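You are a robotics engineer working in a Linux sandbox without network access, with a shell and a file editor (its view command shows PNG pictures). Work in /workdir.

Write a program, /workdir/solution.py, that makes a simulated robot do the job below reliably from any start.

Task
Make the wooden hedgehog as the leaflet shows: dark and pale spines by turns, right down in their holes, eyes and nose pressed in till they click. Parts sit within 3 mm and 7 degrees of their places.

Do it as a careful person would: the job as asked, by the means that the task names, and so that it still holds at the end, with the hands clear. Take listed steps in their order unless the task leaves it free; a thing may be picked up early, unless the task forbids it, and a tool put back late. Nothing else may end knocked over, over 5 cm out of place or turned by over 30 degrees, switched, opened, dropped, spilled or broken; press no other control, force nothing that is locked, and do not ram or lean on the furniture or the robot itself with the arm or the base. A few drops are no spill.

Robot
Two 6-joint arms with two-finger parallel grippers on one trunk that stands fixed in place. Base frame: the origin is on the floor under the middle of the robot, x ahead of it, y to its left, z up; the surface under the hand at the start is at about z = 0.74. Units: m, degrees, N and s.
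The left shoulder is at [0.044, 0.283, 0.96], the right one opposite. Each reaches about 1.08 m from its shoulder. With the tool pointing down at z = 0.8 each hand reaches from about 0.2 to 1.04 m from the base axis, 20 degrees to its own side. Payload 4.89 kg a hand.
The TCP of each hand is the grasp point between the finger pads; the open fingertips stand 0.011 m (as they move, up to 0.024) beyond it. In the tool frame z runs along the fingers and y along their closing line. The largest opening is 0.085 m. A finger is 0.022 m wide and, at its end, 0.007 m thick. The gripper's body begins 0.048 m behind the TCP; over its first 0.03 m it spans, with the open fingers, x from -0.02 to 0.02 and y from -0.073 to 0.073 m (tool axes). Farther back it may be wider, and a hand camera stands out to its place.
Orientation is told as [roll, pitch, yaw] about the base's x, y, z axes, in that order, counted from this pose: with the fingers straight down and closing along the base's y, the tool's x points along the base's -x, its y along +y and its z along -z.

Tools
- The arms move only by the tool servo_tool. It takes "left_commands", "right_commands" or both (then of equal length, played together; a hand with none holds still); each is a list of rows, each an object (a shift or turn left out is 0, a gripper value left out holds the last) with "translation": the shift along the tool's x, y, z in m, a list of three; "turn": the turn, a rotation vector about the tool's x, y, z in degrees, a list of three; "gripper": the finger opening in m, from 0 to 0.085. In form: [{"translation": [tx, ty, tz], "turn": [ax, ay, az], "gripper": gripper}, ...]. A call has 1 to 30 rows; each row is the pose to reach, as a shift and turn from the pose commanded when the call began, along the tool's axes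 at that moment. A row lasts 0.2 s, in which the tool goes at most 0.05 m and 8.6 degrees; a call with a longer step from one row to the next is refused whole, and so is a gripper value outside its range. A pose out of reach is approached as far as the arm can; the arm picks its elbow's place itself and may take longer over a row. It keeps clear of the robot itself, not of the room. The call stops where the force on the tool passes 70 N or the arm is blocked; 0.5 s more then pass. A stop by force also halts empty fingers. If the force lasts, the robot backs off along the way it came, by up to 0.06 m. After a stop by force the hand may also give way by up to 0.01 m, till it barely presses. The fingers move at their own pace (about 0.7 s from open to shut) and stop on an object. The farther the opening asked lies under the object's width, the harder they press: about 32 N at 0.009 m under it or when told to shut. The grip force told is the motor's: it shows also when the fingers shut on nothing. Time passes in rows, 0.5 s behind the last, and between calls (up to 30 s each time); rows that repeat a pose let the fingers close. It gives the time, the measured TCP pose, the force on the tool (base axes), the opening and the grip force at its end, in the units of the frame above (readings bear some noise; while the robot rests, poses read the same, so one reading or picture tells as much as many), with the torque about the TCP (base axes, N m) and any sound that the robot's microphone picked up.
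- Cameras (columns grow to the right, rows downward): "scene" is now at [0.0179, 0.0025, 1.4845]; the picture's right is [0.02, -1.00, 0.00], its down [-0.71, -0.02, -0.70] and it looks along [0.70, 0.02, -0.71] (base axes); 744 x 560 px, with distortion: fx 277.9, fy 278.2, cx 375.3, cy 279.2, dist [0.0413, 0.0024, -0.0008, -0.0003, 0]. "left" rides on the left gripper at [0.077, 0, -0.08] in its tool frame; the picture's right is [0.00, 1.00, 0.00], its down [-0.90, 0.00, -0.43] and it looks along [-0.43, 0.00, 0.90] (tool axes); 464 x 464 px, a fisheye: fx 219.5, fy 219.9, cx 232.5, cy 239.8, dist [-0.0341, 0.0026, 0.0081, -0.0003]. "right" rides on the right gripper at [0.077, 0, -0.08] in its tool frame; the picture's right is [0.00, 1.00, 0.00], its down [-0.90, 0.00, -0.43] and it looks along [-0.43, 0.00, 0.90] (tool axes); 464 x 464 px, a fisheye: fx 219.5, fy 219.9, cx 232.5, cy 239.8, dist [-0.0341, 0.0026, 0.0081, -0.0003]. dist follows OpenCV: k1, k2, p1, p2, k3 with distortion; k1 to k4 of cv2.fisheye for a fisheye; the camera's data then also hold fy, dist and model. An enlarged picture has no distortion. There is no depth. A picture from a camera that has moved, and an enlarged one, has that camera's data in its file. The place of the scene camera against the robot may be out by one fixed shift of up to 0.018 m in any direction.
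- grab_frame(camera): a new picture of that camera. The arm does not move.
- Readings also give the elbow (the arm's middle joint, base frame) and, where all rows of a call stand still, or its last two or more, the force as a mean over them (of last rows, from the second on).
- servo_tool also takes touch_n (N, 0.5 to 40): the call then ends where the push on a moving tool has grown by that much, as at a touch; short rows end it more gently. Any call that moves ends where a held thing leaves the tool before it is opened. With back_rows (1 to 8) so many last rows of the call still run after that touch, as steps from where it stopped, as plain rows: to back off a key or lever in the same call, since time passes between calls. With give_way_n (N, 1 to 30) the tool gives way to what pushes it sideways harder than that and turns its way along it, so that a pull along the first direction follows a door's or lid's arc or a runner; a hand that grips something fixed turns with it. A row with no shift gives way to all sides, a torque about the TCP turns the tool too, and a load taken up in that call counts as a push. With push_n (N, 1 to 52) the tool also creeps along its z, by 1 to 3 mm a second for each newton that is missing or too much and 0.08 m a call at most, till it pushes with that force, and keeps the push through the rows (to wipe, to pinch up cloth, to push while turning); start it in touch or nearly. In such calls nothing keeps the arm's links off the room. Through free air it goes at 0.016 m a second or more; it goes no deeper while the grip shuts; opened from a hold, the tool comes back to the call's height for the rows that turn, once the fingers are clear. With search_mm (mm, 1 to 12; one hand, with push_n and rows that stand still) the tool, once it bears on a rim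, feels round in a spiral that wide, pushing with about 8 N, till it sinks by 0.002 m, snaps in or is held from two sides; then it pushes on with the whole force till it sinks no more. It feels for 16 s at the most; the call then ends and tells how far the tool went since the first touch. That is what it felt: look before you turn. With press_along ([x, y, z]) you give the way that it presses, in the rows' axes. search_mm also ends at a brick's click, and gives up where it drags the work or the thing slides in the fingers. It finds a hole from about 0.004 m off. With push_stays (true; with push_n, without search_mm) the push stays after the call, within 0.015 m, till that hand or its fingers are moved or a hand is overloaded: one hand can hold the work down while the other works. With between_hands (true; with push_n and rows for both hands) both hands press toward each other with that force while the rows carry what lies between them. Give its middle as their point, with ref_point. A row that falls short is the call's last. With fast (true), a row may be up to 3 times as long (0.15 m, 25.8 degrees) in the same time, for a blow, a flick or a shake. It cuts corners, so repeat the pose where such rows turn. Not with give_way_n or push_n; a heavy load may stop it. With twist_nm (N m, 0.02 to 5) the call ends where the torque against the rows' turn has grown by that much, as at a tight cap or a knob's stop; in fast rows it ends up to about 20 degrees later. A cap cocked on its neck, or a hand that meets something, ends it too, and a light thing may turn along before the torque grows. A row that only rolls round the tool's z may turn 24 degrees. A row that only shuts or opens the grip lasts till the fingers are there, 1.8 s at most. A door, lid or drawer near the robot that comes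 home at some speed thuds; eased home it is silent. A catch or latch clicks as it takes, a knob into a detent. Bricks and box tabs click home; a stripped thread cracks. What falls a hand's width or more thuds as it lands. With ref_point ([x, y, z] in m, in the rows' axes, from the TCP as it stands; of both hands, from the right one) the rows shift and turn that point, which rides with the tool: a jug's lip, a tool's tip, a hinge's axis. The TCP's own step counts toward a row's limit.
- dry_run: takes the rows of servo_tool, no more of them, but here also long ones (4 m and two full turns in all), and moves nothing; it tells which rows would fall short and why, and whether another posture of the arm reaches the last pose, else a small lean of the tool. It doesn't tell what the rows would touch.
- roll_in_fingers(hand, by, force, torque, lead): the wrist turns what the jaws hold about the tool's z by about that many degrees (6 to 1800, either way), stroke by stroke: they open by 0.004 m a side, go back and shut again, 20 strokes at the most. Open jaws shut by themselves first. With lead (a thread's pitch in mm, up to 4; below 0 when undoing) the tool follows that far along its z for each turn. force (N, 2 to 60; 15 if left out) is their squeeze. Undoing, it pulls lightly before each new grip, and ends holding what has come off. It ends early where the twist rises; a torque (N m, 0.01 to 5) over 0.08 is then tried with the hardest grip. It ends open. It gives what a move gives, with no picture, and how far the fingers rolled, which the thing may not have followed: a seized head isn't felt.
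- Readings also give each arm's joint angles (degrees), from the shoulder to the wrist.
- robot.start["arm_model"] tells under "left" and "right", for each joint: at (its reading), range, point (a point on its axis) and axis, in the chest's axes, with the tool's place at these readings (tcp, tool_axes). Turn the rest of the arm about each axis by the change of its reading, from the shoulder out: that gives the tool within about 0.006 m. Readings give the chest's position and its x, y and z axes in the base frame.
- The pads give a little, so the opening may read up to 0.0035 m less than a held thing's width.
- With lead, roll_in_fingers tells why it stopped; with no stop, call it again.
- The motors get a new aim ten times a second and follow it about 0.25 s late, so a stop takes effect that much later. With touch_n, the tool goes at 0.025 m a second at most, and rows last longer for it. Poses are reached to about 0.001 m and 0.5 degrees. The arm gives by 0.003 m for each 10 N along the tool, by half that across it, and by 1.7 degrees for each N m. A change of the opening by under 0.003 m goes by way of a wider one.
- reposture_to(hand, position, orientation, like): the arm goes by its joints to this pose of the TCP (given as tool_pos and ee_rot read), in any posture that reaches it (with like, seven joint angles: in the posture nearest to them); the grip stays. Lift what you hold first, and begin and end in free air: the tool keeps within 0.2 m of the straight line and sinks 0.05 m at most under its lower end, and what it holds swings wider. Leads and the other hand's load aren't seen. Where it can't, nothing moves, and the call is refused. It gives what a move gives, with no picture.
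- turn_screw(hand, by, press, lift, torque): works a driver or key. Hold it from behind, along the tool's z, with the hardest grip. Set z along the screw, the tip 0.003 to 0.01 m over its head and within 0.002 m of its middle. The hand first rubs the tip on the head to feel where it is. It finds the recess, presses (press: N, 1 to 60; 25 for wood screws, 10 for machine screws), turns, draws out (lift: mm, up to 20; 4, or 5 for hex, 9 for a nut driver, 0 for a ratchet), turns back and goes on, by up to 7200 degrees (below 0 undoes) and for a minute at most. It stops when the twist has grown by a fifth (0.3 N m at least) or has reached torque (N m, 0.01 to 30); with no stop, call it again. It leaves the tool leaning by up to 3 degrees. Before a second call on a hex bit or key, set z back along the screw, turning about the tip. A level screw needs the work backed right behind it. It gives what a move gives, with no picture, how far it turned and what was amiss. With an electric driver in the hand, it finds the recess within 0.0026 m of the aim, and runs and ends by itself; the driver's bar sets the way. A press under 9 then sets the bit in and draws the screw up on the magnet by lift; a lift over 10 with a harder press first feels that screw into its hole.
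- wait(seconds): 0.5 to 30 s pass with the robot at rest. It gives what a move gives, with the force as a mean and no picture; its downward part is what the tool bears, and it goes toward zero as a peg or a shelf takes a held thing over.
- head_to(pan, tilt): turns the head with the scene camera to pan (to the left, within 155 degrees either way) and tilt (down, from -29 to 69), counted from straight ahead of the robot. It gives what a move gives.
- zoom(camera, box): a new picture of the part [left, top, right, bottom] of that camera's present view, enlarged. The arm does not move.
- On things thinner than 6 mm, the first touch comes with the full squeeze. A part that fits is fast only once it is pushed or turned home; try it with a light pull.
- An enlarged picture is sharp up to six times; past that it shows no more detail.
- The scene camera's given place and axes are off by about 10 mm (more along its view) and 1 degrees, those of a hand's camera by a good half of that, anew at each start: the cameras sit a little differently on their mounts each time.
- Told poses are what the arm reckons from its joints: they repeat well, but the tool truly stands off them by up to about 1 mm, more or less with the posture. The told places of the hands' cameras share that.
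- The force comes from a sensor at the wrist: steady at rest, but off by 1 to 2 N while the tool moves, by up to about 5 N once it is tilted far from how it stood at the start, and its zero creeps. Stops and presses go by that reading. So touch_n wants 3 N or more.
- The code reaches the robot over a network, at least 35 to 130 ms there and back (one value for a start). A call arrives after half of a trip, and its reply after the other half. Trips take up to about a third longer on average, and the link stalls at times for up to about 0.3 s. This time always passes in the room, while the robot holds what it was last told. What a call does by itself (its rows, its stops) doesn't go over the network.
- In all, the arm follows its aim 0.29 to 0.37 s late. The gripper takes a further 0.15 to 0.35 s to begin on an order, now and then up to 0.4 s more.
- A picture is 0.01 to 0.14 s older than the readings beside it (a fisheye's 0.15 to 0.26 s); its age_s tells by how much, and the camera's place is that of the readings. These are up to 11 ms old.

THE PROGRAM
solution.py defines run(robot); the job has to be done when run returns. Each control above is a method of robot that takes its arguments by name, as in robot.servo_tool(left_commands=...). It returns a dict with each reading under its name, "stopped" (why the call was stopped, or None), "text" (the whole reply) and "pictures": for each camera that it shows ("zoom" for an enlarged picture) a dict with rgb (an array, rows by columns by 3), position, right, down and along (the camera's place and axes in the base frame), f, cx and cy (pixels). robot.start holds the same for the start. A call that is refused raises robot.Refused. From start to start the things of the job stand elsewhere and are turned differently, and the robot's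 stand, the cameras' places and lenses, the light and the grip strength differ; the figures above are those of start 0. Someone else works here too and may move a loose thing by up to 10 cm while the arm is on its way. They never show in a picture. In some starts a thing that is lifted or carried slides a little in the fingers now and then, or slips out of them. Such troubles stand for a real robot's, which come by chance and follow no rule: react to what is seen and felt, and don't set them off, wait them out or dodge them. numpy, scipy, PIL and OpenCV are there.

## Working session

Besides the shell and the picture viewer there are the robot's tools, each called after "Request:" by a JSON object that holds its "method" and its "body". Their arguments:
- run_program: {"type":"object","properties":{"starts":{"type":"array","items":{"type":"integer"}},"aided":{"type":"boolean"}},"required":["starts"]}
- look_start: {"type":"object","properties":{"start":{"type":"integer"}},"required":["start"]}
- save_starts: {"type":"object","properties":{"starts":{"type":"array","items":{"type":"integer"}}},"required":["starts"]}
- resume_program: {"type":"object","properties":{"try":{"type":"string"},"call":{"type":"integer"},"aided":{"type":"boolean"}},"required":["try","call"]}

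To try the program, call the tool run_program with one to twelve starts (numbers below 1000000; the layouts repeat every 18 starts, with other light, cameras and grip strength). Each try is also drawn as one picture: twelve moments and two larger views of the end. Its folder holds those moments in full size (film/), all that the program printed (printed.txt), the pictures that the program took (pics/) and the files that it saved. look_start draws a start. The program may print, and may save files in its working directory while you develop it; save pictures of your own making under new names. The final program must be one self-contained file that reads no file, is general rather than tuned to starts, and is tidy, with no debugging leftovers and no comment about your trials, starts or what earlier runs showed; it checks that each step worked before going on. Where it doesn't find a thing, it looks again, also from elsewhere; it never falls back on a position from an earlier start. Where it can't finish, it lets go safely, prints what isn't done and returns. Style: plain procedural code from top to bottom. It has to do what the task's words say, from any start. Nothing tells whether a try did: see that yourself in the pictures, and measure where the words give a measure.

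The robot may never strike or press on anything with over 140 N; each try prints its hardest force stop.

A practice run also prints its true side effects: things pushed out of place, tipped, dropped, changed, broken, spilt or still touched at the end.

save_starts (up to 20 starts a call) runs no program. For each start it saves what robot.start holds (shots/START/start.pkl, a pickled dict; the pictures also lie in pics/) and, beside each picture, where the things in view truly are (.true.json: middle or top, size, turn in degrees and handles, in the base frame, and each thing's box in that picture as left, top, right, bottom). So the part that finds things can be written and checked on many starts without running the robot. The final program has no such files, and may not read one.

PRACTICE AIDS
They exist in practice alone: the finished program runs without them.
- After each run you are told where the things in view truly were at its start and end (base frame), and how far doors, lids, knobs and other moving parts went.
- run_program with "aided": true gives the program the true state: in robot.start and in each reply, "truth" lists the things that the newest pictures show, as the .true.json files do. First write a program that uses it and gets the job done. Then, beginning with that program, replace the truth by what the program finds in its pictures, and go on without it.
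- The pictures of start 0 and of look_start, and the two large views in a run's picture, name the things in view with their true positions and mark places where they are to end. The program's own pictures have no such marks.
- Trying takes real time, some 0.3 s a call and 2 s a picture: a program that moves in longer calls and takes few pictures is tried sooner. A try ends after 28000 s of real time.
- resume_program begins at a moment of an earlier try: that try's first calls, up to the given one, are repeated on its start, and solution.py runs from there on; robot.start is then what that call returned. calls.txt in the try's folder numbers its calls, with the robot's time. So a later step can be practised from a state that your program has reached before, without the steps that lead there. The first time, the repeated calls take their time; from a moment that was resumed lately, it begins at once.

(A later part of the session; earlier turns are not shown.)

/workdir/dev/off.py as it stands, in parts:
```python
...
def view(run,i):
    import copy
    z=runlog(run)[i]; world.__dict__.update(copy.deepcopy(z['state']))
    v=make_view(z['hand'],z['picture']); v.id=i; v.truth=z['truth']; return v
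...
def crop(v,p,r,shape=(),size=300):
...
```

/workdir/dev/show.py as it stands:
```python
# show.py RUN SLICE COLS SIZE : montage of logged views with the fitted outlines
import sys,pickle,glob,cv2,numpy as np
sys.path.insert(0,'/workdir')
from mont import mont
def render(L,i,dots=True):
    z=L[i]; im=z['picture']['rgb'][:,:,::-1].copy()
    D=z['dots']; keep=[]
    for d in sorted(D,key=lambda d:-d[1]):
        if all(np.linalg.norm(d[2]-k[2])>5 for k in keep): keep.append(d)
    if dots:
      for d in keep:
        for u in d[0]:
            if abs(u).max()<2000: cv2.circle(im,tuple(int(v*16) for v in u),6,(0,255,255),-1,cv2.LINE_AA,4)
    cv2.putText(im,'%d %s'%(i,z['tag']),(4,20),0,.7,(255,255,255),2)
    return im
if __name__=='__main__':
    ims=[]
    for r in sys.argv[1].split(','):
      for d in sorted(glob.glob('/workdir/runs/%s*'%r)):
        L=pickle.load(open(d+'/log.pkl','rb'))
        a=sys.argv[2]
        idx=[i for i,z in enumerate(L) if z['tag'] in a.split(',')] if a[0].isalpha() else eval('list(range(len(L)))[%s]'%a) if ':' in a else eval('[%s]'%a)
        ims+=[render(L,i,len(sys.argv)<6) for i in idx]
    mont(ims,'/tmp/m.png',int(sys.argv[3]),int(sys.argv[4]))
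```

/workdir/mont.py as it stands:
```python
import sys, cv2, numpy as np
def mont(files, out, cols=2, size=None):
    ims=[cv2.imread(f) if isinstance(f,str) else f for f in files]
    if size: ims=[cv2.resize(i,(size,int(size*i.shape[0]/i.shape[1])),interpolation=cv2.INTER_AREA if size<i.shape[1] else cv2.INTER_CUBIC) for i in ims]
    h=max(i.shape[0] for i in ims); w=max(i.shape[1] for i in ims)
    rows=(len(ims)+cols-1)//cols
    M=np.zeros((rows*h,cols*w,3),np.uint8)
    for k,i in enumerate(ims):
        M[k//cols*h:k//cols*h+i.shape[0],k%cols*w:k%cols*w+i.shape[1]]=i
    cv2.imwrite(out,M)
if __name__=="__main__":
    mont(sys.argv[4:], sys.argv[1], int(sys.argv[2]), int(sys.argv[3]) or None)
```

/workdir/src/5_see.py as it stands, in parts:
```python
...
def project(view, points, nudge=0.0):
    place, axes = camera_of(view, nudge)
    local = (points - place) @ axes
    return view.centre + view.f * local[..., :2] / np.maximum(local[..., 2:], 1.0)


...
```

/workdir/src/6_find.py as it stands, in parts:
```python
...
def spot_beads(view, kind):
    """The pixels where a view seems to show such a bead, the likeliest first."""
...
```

Request:
{"method": "run_program", "body": {"starts": [12,8,13,6], "aided": true}}

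```text
start 12: the program ran to its end; ended at 428 s after 206 calls; force stops 1, the hardest at 70 N; side effects: none; picture: runs/015_start12/film.png
truly, at the start (base frame, m): hedgehog body middle [0.744, 0.011, 0.77], turned 6.0 degrees; walnut spine middle [0.74, 0.195, 0.782], turned -90.0 degrees; maple spine middle [0.74, -0.175, 0.782], turned -90.0 degrees; walnut spine middle [0.74, 0.155, 0.782], turned -90.0 degrees; maple spine middle [0.74, -0.215, 0.782], turned -90.0 degrees; walnut spine middle [0.782, 0.195, 0.782], turned -90.0 degrees; maple spine middle [0.782, -0.175, 0.782], turned -90.0 degrees; walnut spine middle [0.782, 0.155, 0.782], turned -90.0 degrees; maple spine middle [0.782, -0.215, 0.782], turned -90.0 degrees; walnut spine middle [0.824, 0.195, 0.782], turned -90.0 degrees; maple spine middle [0.824, -0.175, 0.782], turned -90.0 degrees; walnut spine middle [0.824, 0.155, 0.782], turned -90.0 degrees; maple spine middle [0.824, -0.215, 0.782], turned -90.0 degrees; glass eye middle [0.601, 0.194, 0.75], turned 54.0 degrees; glass eye middle [0.646, 0.172, 0.75], turned -153.0 degrees; glass nose middle [0.716, -0.085, 0.752], turned -150.0 degrees
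truly, at the end (base frame, m): hedgehog body middle [0.723, 0.026, 0.77], turned 163.0 degrees; walnut spine middle [0.74, 0.195, 0.782], turned -90.0 degrees; maple spine middle [0.74, -0.175, 0.782], turned -90.0 degrees; walnut spine middle [0.74, 0.155, 0.782], turned -90.0 degrees; maple spine middle [0.74, -0.215, 0.782], turned -90.0 degrees; walnut spine middle [0.782, 0.195, 0.782], turned -90.0 degrees; maple spine middle [0.782, -0.175, 0.782], turned -90.0 degrees; walnut spine middle [0.782, 0.155, 0.782], turned -90.0 degrees; maple spine middle [0.782, -0.215, 0.782], turned -90.0 degrees; walnut spine middle [0.824, 0.195, 0.782], turned -90.0 degrees; maple spine middle [0.824, -0.175, 0.782], turned -90.0 degrees; walnut spine middle [0.824, 0.155, 0.782], turned -90.0 degrees; maple spine middle [0.824, -0.215, 0.782], turned -90.0 degrees; glass eye middle [0.756, 0.003, 0.777], turned -153.0 degrees; glass eye middle [0.764, 0.027, 0.777], turned 60.0 degrees; glass nose middle [0.789, 0.006, 0.769], turned 26.0 degrees
END filled 3 views 61 robot 428s real 520s

start 8: the program ran to its end; ended at 144 s after 77 calls; force stops 0; side effects: none; picture: runs/015_start8/film.png
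truly, at the start (base frame, m): hedgehog body middle [0.835, -0.015, 0.77], turned -84.0 degrees; walnut spine middle [0.79, 0.195, 0.782], turned -90.0 degrees; maple spine middle [0.79, -0.175, 0.782], turned -90.0 degrees; walnut spine middle [0.79, 0.155, 0.782], turned -90.0 degrees; maple spine middle [0.79, -0.215, 0.782], turned -90.0 degrees; walnut spine middle [0.832, 0.195, 0.782], turned -90.0 degrees; maple spine middle [0.832, -0.175, 0.782], turned -90.0 degrees; walnut spine middle [0.832, 0.155, 0.782], turned -90.0 degrees; maple spine middle [0.832, -0.215, 0.782], turned -90.0 degrees; walnut spine middle [0.874, 0.195, 0.782], turned -90.0 degrees; maple spine middle [0.874, -0.175, 0.782], turned -90.0 degrees; walnut spine middle [0.874, 0.155, 0.782], turned -90.0 degrees; maple spine middle [0.874, -0.215, 0.782], turned -90.0 degrees; glass eye middle [0.748, 0.274, 0.744], turned -8.0 degrees; glass nose middle [0.665, -0.134, 0.752], turned -143.0 degrees; bog oak bowl middle [0.742, -0.314, 0.78], turned -94.0 degrees
truly, at the end (base frame, m): hedgehog body middle [0.835, -0.015, 0.77], turned -85.0 degrees; walnut spine middle [0.79, 0.195, 0.782], turned -90.0 degrees; maple spine middle [0.79, -0.175, 0.782], turned -90.0 degrees; walnut spine middle [0.79, 0.155, 0.782], turned -90.0 degrees; maple spine middle [0.79, -0.215, 0.782], turned -90.0 degrees; walnut spine middle [0.832, 0.195, 0.782], turned -90.0 degrees; maple spine middle [0.832, -0.175, 0.782], turned -90.0 degrees; walnut spine middle [0.832, 0.155, 0.782], turned -90.0 degrees; maple spine middle [0.832, -0.215, 0.782], turned -90.0 degrees; walnut spine middle [0.874, 0.195, 0.782], turned -90.0 degrees; maple spine middle [0.874, -0.175, 0.782], turned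 -90.0 degrees; walnut spine middle [0.874, 0.155, 0.782], turned -90.0 degrees; maple spine middle [0.874, -0.215, 0.782], turned -90.0 degrees; glass eye middle [0.748, 0.274, 0.744], turned -8.0 degrees; glass eye middle [0.844, 0.025, 0.777], turned -70.0 degrees; glass nose middle [0.665, -0.134, 0.752], turned -143.0 degrees
END filled 1 views 29 robot 144s real 139s

start 13: the program ran to its end; ended at 141 s after 80 calls; force stops 0; side effects: none; picture: runs/015_start13/film.png
truly, at the start (base frame, m): hedgehog body middle [0.831, -0.107, 0.77], turned -111.0 degrees; walnut spine middle [0.79, 0.145, 0.782], turned -90.0 degrees; maple spine middle [0.79, -0.225, 0.782], turned -90.0 degrees; walnut spine middle [0.79, 0.105, 0.782], turned -90.0 degrees; maple spine middle [0.79, -0.265, 0.782], turned -90.0 degrees; walnut spine middle [0.832, 0.145, 0.782], turned -90.0 degrees; maple spine middle [0.832, -0.225, 0.782], turned -90.0 degrees; walnut spine middle [0.832, 0.105, 0.782], turned -90.0 degrees; maple spine middle [0.832, -0.265, 0.782], turned -90.0 degrees; walnut spine middle [0.874, 0.145, 0.782], turned -90.0 degrees; maple spine middle [0.874, -0.225, 0.782], turned -90.0 degrees; walnut spine middle [0.874, 0.105, 0.782], turned -90.0 degrees; maple spine middle [0.874, -0.265, 0.782], turned -90.0 degrees; glass eye middle [0.656, 0.141, 0.75], turned -144.0 degrees; glass eye middle [0.76, 0.223, 0.744], turned -143.0 degrees; glass nose middle [0.7, -0.174, 0.752], turned -127.0 degrees
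truly, at the end (base frame, m): hedgehog body middle [0.831, -0.107, 0.77], turned -111.0 degrees; walnut spine middle [0.79, 0.145, 0.782], turned -90.0 degrees; maple spine middle [0.79, -0.225, 0.782], turned -90.0 degrees; walnut spine middle [0.79, 0.105, 0.782], turned -90.0 degrees; maple spine middle [0.79, -0.265, 0.782], turned -90.0 degrees; walnut spine middle [0.832, 0.145, 0.782], turned -90.0 degrees; maple spine middle [0.832, -0.225, 0.782], turned -90.0 degrees; walnut spine middle [0.832, 0.105, 0.782], turned -90.0 degrees; maple spine middle [0.832, -0.265, 0.782], turned -90.0 degrees; walnut spine middle [0.874, 0.145, 0.782], turned -90.0 degrees; maple spine middle [0.874, -0.225, 0.782], turned -90.0 degrees; walnut spine middle [0.874, 0.105, 0.782], turned -90.0 degrees; maple spine middle [0.874, -0.265, 0.782], turned -90.0 degrees; glass eye middle [0.856, -0.076, 0.777], turned -133.0 degrees; glass eye middle [0.76, 0.223, 0.744], turned -143.0 degrees; glass nose middle [0.7, -0.174, 0.752], turned -127.0 degrees
END filled 1 views 32 robot 141s real 140s

start 6: the program ran to its end; ended at 79 s after 41 calls; force stops 0; side effects: none; picture: runs/015_start6/film.png
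truly, at the start (base frame, m): hedgehog body middle [0.79, -0.019, 0.77], turned 34.0 degrees; walnut spine middle [0.79, 0.195, 0.782], turned -90.0 degrees; maple spine middle [0.79, -0.175, 0.782], turned -90.0 degrees; walnut spine middle [0.79, 0.155, 0.782], turned -90.0 degrees; maple spine middle [0.79, -0.215, 0.782], turned -90.0 degrees; walnut spine middle [0.832, 0.195, 0.782], turned -90.0 degrees; maple spine middle [0.832, -0.175, 0.782], turned -90.0 degrees; walnut spine middle [0.832, 0.155, 0.782], turned -90.0 degrees; maple spine middle [0.832, -0.215, 0.782], turned -90.0 degrees; walnut spine middle [0.874, 0.195, 0.782], turned -90.0 degrees; maple spine middle [0.874, -0.175, 0.782], turned -90.0 degrees; walnut spine middle [0.874, 0.155, 0.782], turned -90.0 degrees; maple spine middle [0.874, -0.215, 0.782], turned -90.0 degrees; glass nose middle [0.712, -0.132, 0.752], turned -46.0 degrees; bog oak bowl middle [0.742, -0.314, 0.78], turned -94.0 degrees; olive bowl middle [0.747, -0.384, 0.78], turned -98.0 degrees
truly, at the end (base frame, m): hedgehog body middle [0.79, -0.019, 0.77], turned 34.0 degrees; walnut spine middle [0.79, 0.195, 0.782], turned -90.0 degrees; maple spine middle [0.79, -0.175, 0.782], turned -90.0 degrees; walnut spine middle [0.79, 0.155, 0.782], turned -90.0 degrees; maple spine middle [0.79, -0.215, 0.782], turned -90.0 degrees; walnut spine middle [0.832, 0.195, 0.782], turned -90.0 degrees; maple spine middle [0.832, -0.175, 0.782], turned -90.0 degrees; walnut spine middle [0.832, 0.155, 0.782], turned -90.0 degrees; maple spine middle [0.832, -0.215, 0.782], turned -90.0 degrees; walnut spine middle [0.874, 0.195, 0.782], turned -90.0 degrees; maple spine middle [0.874, -0.175, 0.782], turned -90.0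 degrees; walnut spine middle [0.874, 0.155, 0.782], turned -90.0 degrees; maple spine middle [0.874, -0.215, 0.782], turned -90.0 degrees; glass eye middle [0.755, 0.251, 0.75], turned 12.0 degrees; glass eye middle [0.675, 0.117, 0.75], turned -51.0 degrees; glass nose middle [0.712, -0.132, 0.752], turned -46.0 degrees
END filled 0 views 18 robot 78s real 78s
```

```bash
cd /workdir && grep -h "feel_crown\|cams" runs/015*/log.txt; echo; grep -v "choose_plan\|look_at_load\|fit_body\|fingers 16" runs/015_start12/log.txt | cut -c1-190 | sed -n '8,200p'
```

```text
  34   feel_crown left -> -0.78
  76   feel_crown right -> -1.15
 428  cams [1.3 3.7 3.4 -0.0 -0.3 -0.4] [-1.4 0.1 3.8 0.2 0.4 -0.5] [0.0 0.0 739.2] [0.0 0.0 740.4]
  23   feel_crown left -> 0.00
  64   feel_crown right -> -1.11
 141  cams [0.6 3.0 7.3 0.0 -0.4 -0.6] [3.5 -0.3 8.5 -0.2 0.0 0.2] [0.0 0.0 741.1] [0.0 0.0 739.2]
  33   feel_crown left -> -0.44
  78  cams [2.4 -0.1 -1.7 0.4 -0.5 -0.7] [0.0 0.0 0.0 0.0 0.0 0.0] [0.0 0.0 740.7] [0.0 0.0 740.0]
  33   feel_crown left -> -0.97
  73   feel_crown right -> -0.79
 144  cams [-0.9 -3.5 -2.1 -0.1 0.9 0.1] [0.5 -6.6 -3.8 0.3 -0.5 -0.7] [0.0 0.0 738.9] [0.0 0.0 740.2]

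  46  find_body right -> True
  46  >calibrate right
  73    move right [764.9 13.0 82.3] R[0.1 0.1 -45.0] off [-0.1 0.0 0.4] 0.14 F [-0.1 0.3 0.6] w 0.00  
  74    move right [764.8 13.0 82.3] R[0.1 0.0 -45.0] off [-0.2 0.0 1.9] 0.10 F [-1.2 -0.2 4.1] w 0.00  
  76   feel_crown right -> -1.15
  76  calibrate -> True
  79  >find_rack right v13
  82  find_rack -> True
  82  >inspect_bead right nose [715.4 -85.9 10.0]
  86   fit_ball (v15,v16) (nose[716.1 -85.7 17.6][0.0 0.0],0.92) by [0.2 -0.1 0.1] ERR [0.1 -0.7 1.1] tilt 0/0
  86  inspect_bead -> nose[716.1 -85.7 17.0][0.0 0.0]
  86  >inspect_bead left eye [646.4 171.6 10.0]
  95   fit_ball (v17,v18) (eye[646.3 173.1 14.5][0.0 0.0],0.95) by [-0.3 -0.1 -1.8] ERR [0.3 1.1 0.5] tilt 0/0
  95  inspect_bead -> eye[646.3 173.1 14.0][0.0 0.0]
  95  >inspect_bead left eye [598.8 192.9 10.0]
  99   fit_ball (v19,v20) (eye[601.1 195.1 15.4][0.0 0.0],0.95) by [0.6 -0.1 -1.2] ERR [0.1 1.1 1.4] tilt 0/0
  99  inspect_bead -> eye[601.1 195.1 14.0][0.0 0.0]
  99  >do_step 0
  99   >pick_up {part=eye[601.1 195.1 14.0][0.0 0.0] hand=left grasp=eye[-6.0 0.0 21.6][-10.0 -0.0] axes=R[0.0 -10.0 -20.0] merit=29.93}
 103    fit_ball (v21) (eye[601.8 195.4 14.0][0.0 0.0],0.67) by [0.7 0.3 0.0] ERR [0.8 1.4 0.0] tilt 0/0
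 106    move left [592.6 198.5 34.2] R[0.2 -10.1 -20.0] off [-0.1 -0.2 -0.1] 0.22 F [0.0 0.6 0.5] w 22.30  
 107    fingers 0 -> 11.30 F [0.0 0.7 0.6] 40.70 
 109   pick_up -> True
 109   >insert left 0
 113     fit_part (v23) (eye[705.7 21.6 67.9][0.1 0.5],0.70,0.53) by [0.8 0.8 -0.1] ERR [1.7 1.5 -0.1] tilt 1/1
 116    move left [695.6 23.5 65.2] R[0.6 -9.9 -25.0] off [0.2 -0.2 -0.3] 0.13 F [0.3 0.6 0.5] w 11.30  
 120   insert -> True
 120   fit_ball (v25) (eye[704.8 20.9 40.5][0.0 0.0],0.48) by [-0.0 0.0 -1.1] ERR [0.8 1.9 -2.5] tilt 0/0
 120   >press_bead 0 (left,right)
 124    fingers 0 -> 0.00 F [-0.2 0.2 0.5] 32.70 
 128    move left [704.6 20.4 71.2] R[-0.2 -0.1 -69.8] off [-0.3 0.0 2.3] 0.30 F [-0.9 0.6 5.1] w 0.00  heard: snap
 129   press_bead -> True
 129  do_step -> True
 129  >do_step 1
 129   >pick_up {part=eye[646.3 173.1 14.0][0.0 0.0] hand=left grasp=eye[-6.0 0.0 21.6][-10.0 -0.0] axes=R[0.0 -10.0 -20.0] merit=29.59}
 133    fit_ball (v27) (eye[647.1 173.4 14.0][0.0 0.0],0.93) by [0.8 0.3 0.0] ERR [1.1 1.4 0.0] tilt 0/0
 136    move left [638.4 176.6 34.0] R[0.1 -10.2 -20.3] off [0.4 -0.1 -0.3] 0.36 F [0.0 0.8 0.5] w 22.00  
 137    fingers 0 -> 11.30 F [-0.1 0.5 0.4] 40.80 
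 139   pick_up -> True
 139   >insert left 1
 144     fit_part (v29) (eye[706.4 -3.1 68.7][-2.0 1.8],0.88,0.63) by [0.1 0.9 0.1] ERR [0.6 1.8 -0.3] tilt 3/2
 147    move left [701.0 -11.6 65.4] R[2.5 -9.7 39.4] off [0.3 0.3 0.2] 0.18 F [0.3 0.6 0.5] w 11.30  
 150   insert -> True
 150   fit_ball (v31) (eye[706.7 -4.0 43.8][0.0 0.0],0.63) by [-0.1 0.2 2.0] ERR [-0.3 1.0 0.8] tilt 0/0
 150   >press_bead 1 (left,right)
 156    fingers 0 -> 0.00 F [0.0 -0.1 -0.1] 32.90 
 159    move left [708.0 -4.3 70.9] R[0.0 0.0 -50.2] off [0.6 -0.1 1.8] 0.20 F [-0.4 0.5 4.7] w 0.00  heard: snap
 161   press_bead -> True
 161  do_step -> True
 161  >do_step 2
 161   >pick_up {part=nose[716.1 -85.7 17.0][0.0 0.0] hand=right grasp=nose[0.0 0.0 20.6][-20.0 -0.0] axes=R[0.0 -20.0 20.0] merit=33.54}
 169    fit_ball (v33) (nose[716.6 -85.1 17.0][0.0 0.0],0.74) by [0.5 0.6 0.0] ERR [0.6 -0.1 0.5] tilt 0/0
 172    move right [710.2 -87.4 36.9] R[-0.1 -19.8 20.1] off [0.2 0.1 0.5] 0.23 F [-0.9 0.3 -0.4] w 26.40  
 173    fingers 0 -> 15.70 F [-1.0 0.1 0.2] 40.60 
 175   pick_up -> True
 175   >insert right 2
 178     fit_part (v35) (nose[676.5 2.8 61.6][-0.9 1.6],0.94,0.75) by [0.4 -0.9 0.4] ERR [0.6 -0.3 0.1] tilt 2/1
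 182    move right [669.6 1.9 57.5] R[2.0 -19.1 9.1] off [-0.0 0.1 0.0] 0.30 F [-1.0 0.1 0.0] w 15.70  
 183    fingers 20.50 -> 20.90 F [-0.7 0.2 -0.2] 0.00 
 184   insert -> True
 184   fit_ball (v37) (nose[676.2 3.1 35.4][0.0 0.0],0.75) by [0.1 -0.2 0.6] ERR [0.2 0.1 0.9] tilt 0/0
 184   >press_bead 2 (right,left)
 189    fingers 0 -> 0.00 F [-0.6 0.0 -0.1] 33.10 
 192    move right [676.3 2.8 65.2] R[-0.1 0.1 15.0] off [0.6 -0.2 1.1] 0.14 F [-0.7 0.2 2.9] w 0.00  heard: snap
 194   press_bead -> True
 194  do_step -> True
 194  reach .
 194  plan_drag (.,.,.) -> (ahead,ahead,ahead,ahead,ahead,left,left,left)
 194  >drag_body (ahead,ahead,ahead,ahead,ahead,left,left,left) (.,.,.)
 217   move right [669.6 2.3 56.5] R[-0.1 0.1 6.5] off [0.6 0.2 0.0] 0.34 F [-0.1 -0.2 0.2] w 26.10  
 219   fingers 0 -> 15.10 F [-0.5 0.8 0.7] 40.50 
 222   move right [609.5 -5.2 56.7] R[-0.1 -0.2 6.5] off [0.1 -0.3 0.2] 0.30 F [2.0 0.5 -0.3] w 15.10  
 224   fingers 26.00 -> 25.50 F [0.2 0.0 0.1] 0.20 
 226  drag_body -> True
 229  find_body right -> True
 229  plan_drag (.,.,.) -> (left,left,left,left,left,left,left,left)
 229  >drag_body (left,left,left,left,left,left,left,left) (.,.,.)
 242   move right [609.3 -6.4 56.6] R[-0.1 0.0 6.7] off [0.4 0.0 -0.0] 0.19 F [-0.1 0.3 0.2] w 26.40  
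 243   fingers 0 -> 15.10 F [-0.3 0.6 0.8] 40.30 
 253   move right [744.8 -94.9 57.0] R[0.1 0.2 106.8] off [0.7 -0.1 0.4] 0.22 F [-0.5 -1.7 0.0] w 14.80  
 254   fingers 26.00 -> 25.50 F [-0.8 0.1 -0.4] 0.00 
 256  drag_body -> True
 261  find_body right -> True
 261  plan_drag (.,.,.) -> (left,left,left,left,left,left,left,back)
 261  >drag_body (left,left,left,left,left,left,left,back) (.,.,.)
 270   move right [743.3 -96.5 57.5] R[-0.1 0.1 -86.6] off [0.2 0.5 0.4] 0.20 F [-0.4 0.3 0.1] w 26.10  
 271   fingers 0 -> 12.80 F [-1.6 -0.4 5.5] 41.00 
 273   fingers 26.00 -> 26.10 F [-0.4 -0.1 0.3] 0.20 
 274  drag_body -> True
 279  find_body right -> True
 279  plan_drag (.,.,.) -> (left,left,left,left,left,left,left,back)
 279  >drag_body (left,left,left,left,left,left,left,back) (.,.,.)
 288   move right [743.2 -96.1 57.3] R[0.0 0.0 -86.9] off [-0.0 0.5 0.2] 0.04 F [-0.3 -0.2 0.1] w 26.10  
 289   fingers 0 -> 12.80 F [-1.5 -0.6 5.2] 40.80 
 291   fingers 26.00 -> 26.10 F [-0.4 -0.4 -0.2] 0.20 
 293  drag_body -> True
 297  find_body right -> True
 297  plan_drag (.,.,.) -> (left,left,left,left,left,left,back,back)
 297  >drag_body (left,left,left,left,left,left,back,back) (.,.,.)
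 306   move right [744.8 -96.9 57.8] R[-0.3 -0.2 -85.5] off [0.3 -0.3 0.8] 0.41 F [0.0 -0.3 0.3] w 26.10  
 308   fingers 0 -> 15.70 F [-0.6 0.4 0.2] 40.60 
 309   move right [758.0 -94.0 65.4] R[0.4 0.2 -79.2] off [-73.6 -56.8 8.4] 53.52 F [1.1 0.7 3.1] w 0.00 stopped in row 5 (right hand): the force on the tool changed 
 311   fingers 26.00 -> 26.10 F [0.1 0.2 -0.5] 0.00 
 312   move right [756.2 -94.9 93.7] R[0.3 0.1 -79.3] off [-1.8 -0.9 -1.7] 0.17 F [-0.2 0.0 -0.5] w 26.10  
 312  drag_body -> True
 317  find_body right -> True
 317  plan_drag (.,.,.) -> (left,left,left,left,left,left,back,back)
 317  >drag_body (left,left,left,left,left,left,back,back) (.,.,.)
 325   move right [756.0 -94.0 56.7] R[-0.2 0.1 -78.9] off [-0.1 -0.3 -0.5] 0.24 F [-0.1 0.1 0.3] w 26.10  
 326   fingers 0 -> 15.70 F [0.3 -0.1 0.3] 41.00 
 328   move right [757.6 -93.3 64.8] R[0.2 0.4 -77.9] off [-78.0 -68.8 7.6] 58.93 F [-1.2 -0.8 10.7] w 0.00 stopped in row 3 (right hand): the force on the tool passed  
 330   fingers 26.00 -> 26.10 F [-0.2 0.0 0.1] 0.10 
 331   move right [756.6 -94.1 92.0] R[0.1 -0.1 -77.9] off [-1.0 -0.8 -2.8] 0.51 F [-0.2 0.2 -0.8] w 26.10 the arm fell short 
 331  drag_body -> True
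 336  find_body right -> True
 336  plan_drag (.,.,.) -> (left,left,left,left,left,left,back,back)
 336  >drag_body (left,left,left,left,left,left,back,back) (.,.,.)
 344   move right [757.1 -92.2 57.0] R[0.1 0.2 -77.8] off [-0.4 0.4 0.0] 0.23 F [-0.2 0.2 0.2] w 26.40  
 345   fingers 0 -> 12.80 F [-1.4 -0.5 5.5] 40.80 
 347   fingers 26.00 -> 26.10 F [-0.1 0.3 0.3] 0.00 
 349  drag_body -> True
 353  find_body right -> True
 353  plan_drag (.,.,.) -> (left,left,left,left,left,back,back,back)
 353  >drag_body (left,left,left,left,left,back,back,back) (.,.,.)
 362   move right [757.7 -92.4 56.9] R[-0.3 0.3 -77.8] off [0.1 0.5 -0.2] 0.43 F [0.1 0.2 0.1] w 26.10  
 364   fingers 0 -> 12.80 F [-1.6 -0.8 5.5] 41.00 
 366   fingers 26.00 -> 26.10 F [0.0 0.2 -0.1] 0.00 
 368  drag_body -> True
 372  find_body right -> True
 372  plan_drag (.,.,.) -> (left,left,left,left,left,back,back,back)
 372  >drag_body (left,left,left,left,left,back,back,back) (.,.,.)
 381   move right [758.5 -93.2 56.6] R[-0.3 0.0 -77.5] off [-0.0 -0.1 -0.2] 0.30 F [0.1 0.1 0.6] w 26.40  
 382   fingers 0 -> 15.90 F [-0.3 0.1 0.4] 40.60 
 387   move right [829.2 -39.0 56.4] R[-0.1 -0.2 -27.7] off [0.0 -0.2 -0.4] 0.31 F [-1.0 -0.9 0.2] w 15.90  
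 389   fingers 26.00 -> 26.10 F [-0.1 0.0 0.0] 0.10 
 390  drag_body -> True
 393  find_body right -> True
 393  plan_drag (.,.,.) -> (left,left,back,back,back,back)
 393  >drag_body (left,left,back,back,back,back) (.,.,.)
 400   move right [827.0 -40.3 56.8] R[-0.1 0.1 -34.4] off [-0.6 -0.2 -0.1] 0.19 F [-0.4 0.1 -0.2] w 26.40  
 401   fingers 0 -> 14.80 F [0.2 0.4 2.1] 40.40 
 404   move right [842.2 -7.3 57.3] R[0.0 -0.1 -14.4] off [-0.5 -0.5 0.4] 0.13 F [-0.4 -3.0 2.9] w 14.80  heard: pop
 406   fingers 26.00 -> 26.40 F [-0.7 -0.1 0.0] 0.10 heard: snap
 408  drag_body -> True
 411  find_body right -> True
 411  plan_drag (.,.,.) -> (back,back,back,back)
 411  >drag_body (back,back,back,back) (.,.,.)
 417   move right [842.8 -8.9 56.9] R[-0.2 0.2 -15.8] off [0.3 -0.1 -0.2] 0.29 F [-0.2 0.1 0.2] w 26.40  
 418   fingers 0 -> 15.10 F [-0.3 0.7 0.4] 40.90 
 422   move right [796.9 4.1 57.0] R[-0.2 0.1 -15.8] off [0.6 -0.1 -0.1] 0.25 F [1.5 -0.5 -0.1] w 15.10  
 423   fingers 26.00 -> 25.50 F [-0.3 0.0 -0.1] 0.10 
 425  drag_body -> True
 428  find_body right -> True
 428  reach .
 428  cams [1.3 3.7 3.4 -0.0 -0.3 -0.4] [-1.4 0.1 3.8 0.2 0.4 -0.5] [0.0 0.0 739.2] [0.0 0.0 740.4]
```

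```bash
cd /workdir && for s in 8 13; do tail -12 runs/015_start$s/log.txt | cut -c1-250; echo; done; cat runs/015_start6/log.txt | cut -c1-150
```

```text
 133   fit_ball (v27) (eye[842.8 24.9 42.7][0.0 0.0],0.87) by [-0.1 -0.1 1.2] ERR [-1.2 -0.1 -0.3] tilt 0/0
 133   >press_bead 0 (left,right)
 138    fit_body (v28) -> ([834.3 -14.6 0.6 275.5],0.91) [835.0 -15.0 30.0 -84.0 0.0]
 139    fingers 0 -> 0.00 F [-0.2 0.3 0.2] 25.00 
 143    move left [842.9 25.0 71.2] R[-0.2 0.0 -20.1] off [-0.2 0.2 2.0] 0.22 F [-1.4 0.6 4.4] w 0.00  heard: snap
 144   press_bead -> True
 144  do_step -> True
 144  >do_step 1
 144   choose_plan () eye[818.1 22.4 45.3][0.0 0.0] -> None
 144   choose_plan () eye[818.1 22.4 45.3][0.0 0.0] -> None
 144  do_step -> False
 144  cams [-0.9 -3.5 -2.1 -0.1 0.9 0.1] [0.5 -6.6 -3.8 0.3 -0.5 -0.7] [0.0 0.0 738.9] [0.0 0.0 740.2]

 132   fit_ball (v30) (eye[855.6 -76.4 43.2][0.0 0.0],0.92) by [0.1 -0.1 1.2] ERR [-1.4 -0.4 0.2] tilt 0/0
 132   >press_bead 0 (right,left)
 135    fit_body (v31) -> ([829.9 -107.4 1.2 249.0],0.98) [831.0 -107.0 30.0 -111.0 0.0]
 137    fingers 0 -> 0.00 F [-0.1 0.3 0.1] 19.20 
 140    move right [855.7 -75.9 71.3] R[-0.1 -0.2 -5.2] off [0.2 0.2 1.4] 0.30 F [-1.1 0.1 3.6] w 0.00  heard: snap
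 141   press_bead -> True
 141  do_step -> True
 141  >do_step 1
 141   choose_plan (eye[760.9 218.5 4.8][-0.3 -77.9]) eye[832.0 -67.0 46.0][0.0 0.0] -> None
 141   choose_plan (eye[760.9 218.5 4.8][-0.3 -77.9]) eye[832.0 -67.0 46.0][0.0 0.0] -> None
 141  do_step -> False
 141  cams [0.6 3.0 7.3 0.0 -0.4 -0.6] [3.5 -0.3 8.5 -0.2 0.0 0.2] [0.0 0.0 741.1] [0.0 0.0 739.2]

   8   fit_body (v1) -> ([792.2 -19.3 -0.9 34.1],0.99) [790.0 -19.0 30.0 34.0 0.0]
   8  find_body left -> True
   8  >calibrate left
  10   fit_body (v2) -> ([792.9 -20.2 -0.1 34.1],0.96) [790.0 -19.0 30.0 34.0 0.0]
  14   fit_body (v3) -> ([790.3 -18.8 -1.2 33.9],0.99) [790.0 -19.0 30.0 34.0 0.0]
  19   fit_body (v4) -> ([791.9 -21.1 0.5 34.3],0.90) [790.0 -19.0 30.0 34.0 0.0]
  24   fit_body (v5) -> ([788.3 -21.1 -0.7 34.2],0.98) [790.0 -19.0 30.0 34.0 0.0]
  24   fit_body (v2,v3,v4,v5) -> ([789.5 -20.1 0.0 34.7],0.96) [790.0 -19.0 30.0 34.0 0.0]
  32    move left [807.8 -7.3 83.2] R[0.0 0.0 -45.0] off [0.2 0.3 1.3] 0.00 F [-0.5 -0.1 2.2] w 0.00  
  33   feel_crown left -> -0.44
  33   fit_body (v2,v3,v4,v5) -> ([789.6 -20.1 0.0 34.8],0.96) [790.0 -19.0 30.0 34.0 0.0]
  33  calibrate -> True
  37  >find_rack left v6
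  39  find_rack -> True
  46   fit_body (v8) -> ([794.7 -19.9 -21.5 35.0],0.90) [790.0 -19.0 30.0 34.0 0.0]
  46  find_body right -> True
  46  >calibrate right
  48   fit_body (v9) -> ([794.1 -17.1 -19.5 35.0],0.50) [790.0 -19.0 30.0 34.0 0.0]
  48   fit_body (v9) -> ([794.3 -17.1 -21.2 35.0],0.97) [790.0 -19.0 30.0 34.0 0.0]
  53   fit_body (v10) -> ([782.2 -14.8 -14.4 29.2],0.34) [790.0 -19.0 30.0 34.0 0.0]
  53   fit_body (v10) -> ([782.3 -14.2 -15.2 28.2],0.35) [790.0 -19.0 30.0 34.0 0.0]
  53   fit_body (v10) -> ([780.5 -14.5 1.9 31.1],0.23) [790.0 -19.0 30.0 34.0 0.0]
  53   fit_body (v10) -> ([786.4 -15.3 -22.3 35.0],0.68) [790.0 -19.0 30.0 34.0 0.0]
  53   fit_body (v10) -> ([780.6 -15.6 16.2 30.5],0.19) [790.0 -19.0 30.0 34.0 0.0]
  53  calibrate -> False
  57   fit_body (v11) -> ([794.4 -19.7 -21.2 35.0],0.99) [790.0 -19.0 30.0 34.0 0.0]
  57  find_body right -> True
  57  >calibrate right
  60   fit_body (v12) -> ([794.6 -17.3 -21.6 34.9],0.99) [790.0 -19.0 30.0 34.0 0.0]
  64   fit_body (v13) -> ([786.1 -15.9 -20.1 35.3],0.51) [790.0 -19.0 30.0 34.0 0.0]
  64   fit_body (v13) -> ([786.2 -15.1 -21.8 35.0],0.98) [790.0 -19.0 30.0 34.0 0.0]
  69   fit_body (v14) -> ([799.9 -13.0 -0.0 34.8],0.31) [790.0 -19.0 30.0 34.0 0.0]
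  69   fit_body (v14) -> ([802.9 -9.9 -11.2 34.9],0.28) [790.0 -19.0 30.0 34.0 0.0]
  69   fit_body (v14) -> ([795.1 -18.6 17.5 34.3],0.28) [790.0 -19.0 30.0 34.0 0.0]
  69   fit_body (v14) -> ([812.5 -8.2 -29.2 35.0],0.45) [790.0 -19.0 30.0 34.0 0.0]
  69   fit_body (v14) -> ([784.4 -21.3 32.1 34.5],0.26) [790.0 -19.0 30.0 34.0 0.0]
  69  calibrate -> False
  72   fit_body (v15) -> ([794.5 -19.8 -21.2 35.0],0.99) [790.0 -19.0 30.0 34.0 0.0]
  72  find_body right -> True
  72  >calibrate right
  74   fit_body (v16) -> ([794.1 -16.8 -15.7 35.0],0.46) [790.0 -19.0 30.0 34.0 0.0]
  74   fit_body (v16) -> ([794.7 -17.0 -21.7 34.9],0.97) [790.0 -19.0 30.0 34.0 0.0]
  78   fit_body (v17) -> ([786.1 -16.5 -19.2 35.5],0.48) [790.0 -19.0 30.0 34.0 0.0]
  78   fit_body (v17) -> ([786.2 -16.0 -20.2 35.2],0.52) [790.0 -19.0 30.0 34.0 0.0]
  78   fit_body (v17) -> ([786.4 -19.4 -13.1 36.4],0.42) [790.0 -19.0 30.0 34.0 0.0]
  78   fit_body (v17) -> ([788.2 -22.4 -20.0 41.4],0.27) [790.0 -19.0 30.0 34.0 0.0]
  78   fit_body (v17) -> ([790.5 -34.3 24.6 39.2],0.21) [790.0 -19.0 30.0 34.0 0.0]
  78  calibrate -> False
  78  cams [2.4 -0.1 -1.7 0.4 -0.5 -0.7] [0.0 0.0 0.0 0.0 0.0 0.0] [0.0 0.0 740.7] [0.0 0.0 740.0]
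```

```bash
cd /workdir && grep -A2 ">inspect" runs/015_start8/log.txt | cut -c1-150;  python3 dev/show.py 015_start8 wide_views,inspect_bead,look_aslant 5 300
```

```text
  79  >inspect_bead right nose [665.2 -134.8 10.0]
  84   fit_ball (v15,v16) (nose[665.5 -133.3 17.0][0.0 0.0],0.97) by [-0.1 0.1 1.3] ERR [0.5 0.7 0.5] tilt 0/0
  84  inspect_bead -> nose[665.5 -133.3 17.0][0.0 0.0]
  84  >inspect_bead left eye [675.9 227.0 10.0]
  92   fit_ball (v17,v18) (eye[674.8 225.9 15.1][0.0 0.0],0.97) by [0.3 -0.0 -1.5] ERR [-1.2 -0.1 1.1] tilt 0/0
  92  inspect_bead -> eye[674.8 225.9 14.0][0.0 0.0]
  92  >inspect_bead right eye [886.7 -152.8 10.0]
  98  inspect_bead -> None
  98  >inspect_bead right eye [727.9 -151.7 10.0]
 100  inspect_bead -> None
 100  >inspect_bead left eye [727.8 132.3 10.0]
 110   fit_ball (v21,v22) (eye[762.5 170.0 -106.8][0.0 0.0],0.00) by [0.0 0.0 0.0] ERR [14.5 -104.0 -114.8] tilt 0/77
 110  inspect_bead -> None
```

View /tmp/m.png

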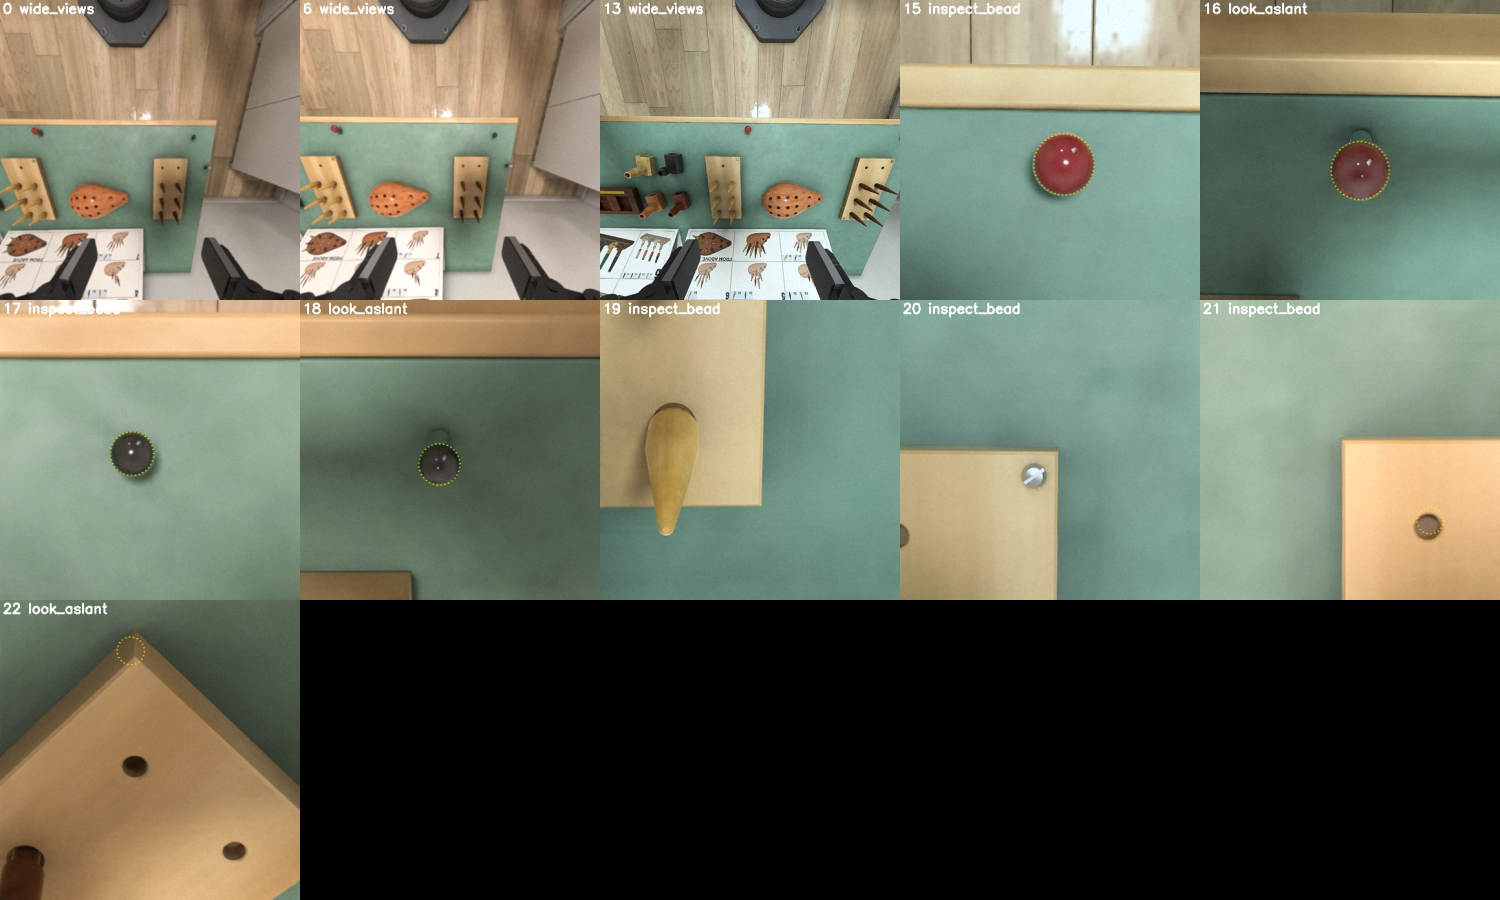

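```bash
cd /workdir && cat > /tmp/a.py <<'E'
exec(open('/workdir/dev/off.py').read())
v=view('015_start8',6)
p=np.array([744,274,6.]); print(project(v,p), spot_beads(v,'eye'))
c,r=np.rint(project(v,p)).astype(int)
print(v.warmth[r-8:r+9:2,c-10:c+11:2]); print(v.light[r-8:r+9:2,c-10:c+11:2])
mont([crop(v,p,40)],'/tmp/m.png',1,400)
E
python3 /tmp/a.py; grep -A2 ">inspect" runs/009_start8/log.txt | head -20
```

```text
[322.98 254.41] [array([301., 209.]), array([211., 450.]), array([ 86., 331.]), array([ 59., 244.]), array([173.,  63.]), array([213., 397.]), array([181., 433.]), array([  9., 386.]), array([275., 340.]), array([ 50., 400.]), array([321., 256.]), array([ 60., 399.])]
[[-0.02 -0.01 -0.    0.01  0.01  0.01  0.09  0.26  0.35  0.35  0.33]
 [-0.02 -0.02 -0.    0.    0.01  0.03  0.12  0.3   0.35  0.34  0.34]
 [-0.   -0.01 -0.01  0.    0.01  0.04  0.16  0.32  0.35  0.34  0.32]
 [-0.   -0.01  0.01  0.02  0.04  0.08  0.21  0.32  0.35  0.34  0.32]
 [-0.   -0.01  0.02  0.06  0.11  0.15  0.23  0.29  0.33  0.34  0.33]
 [-0.02 -0.01  0.03  0.15  0.17  0.19  0.22  0.24  0.3   0.33  0.32]
 [-0.03 -0.    0.03  0.11  0.16  0.2   0.26  0.27  0.32  0.32  0.32]
 [-0.01 -0.01  0.02  0.05  0.08  0.19  0.31  0.33  0.33  0.31  0.32]
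 [-0.02 -0.01  0.01  0.01  0.04  0.2   0.32  0.36  0.34  0.31  0.32]]
[[5.04 5.04 5.03 5.05 5.05 5.06 5.03 4.89 4.79 4.72 4.74]
 [5.03 5.02 5.01 5.   5.   5.02 4.98 4.86 4.77 4.75 4.78]
 [5.01 4.98 4.97 4.94 4.92 4.91 4.89 4.84 4.74 4.73 4.78]
 [4.97 4.92 4.89 4.81 4.78 4.78 4.79 4.8  4.72 4.72 4.79]
 [4.93 4.85 4.63 4.31 4.45 4.7  4.85 4.86 4.74 4.74 4.82]
 [4.89 4.78 4.39 4.13 4.3  4.82 5.11 5.09 4.83 4.76 4.85]
 [4.88 4.79 4.55 4.37 4.54 4.83 4.99 4.97 4.77 4.79 4.85]
 [4.88 4.82 4.78 4.73 4.77 4.79 4.84 4.77 4.73 4.84 4.85]
 [4.9  4.86 4.83 4.81 4.81 4.83 4.84 4.74 4.75 4.86 4.84]]grep: runs/009_start8/log.txt: No such file or directory
```

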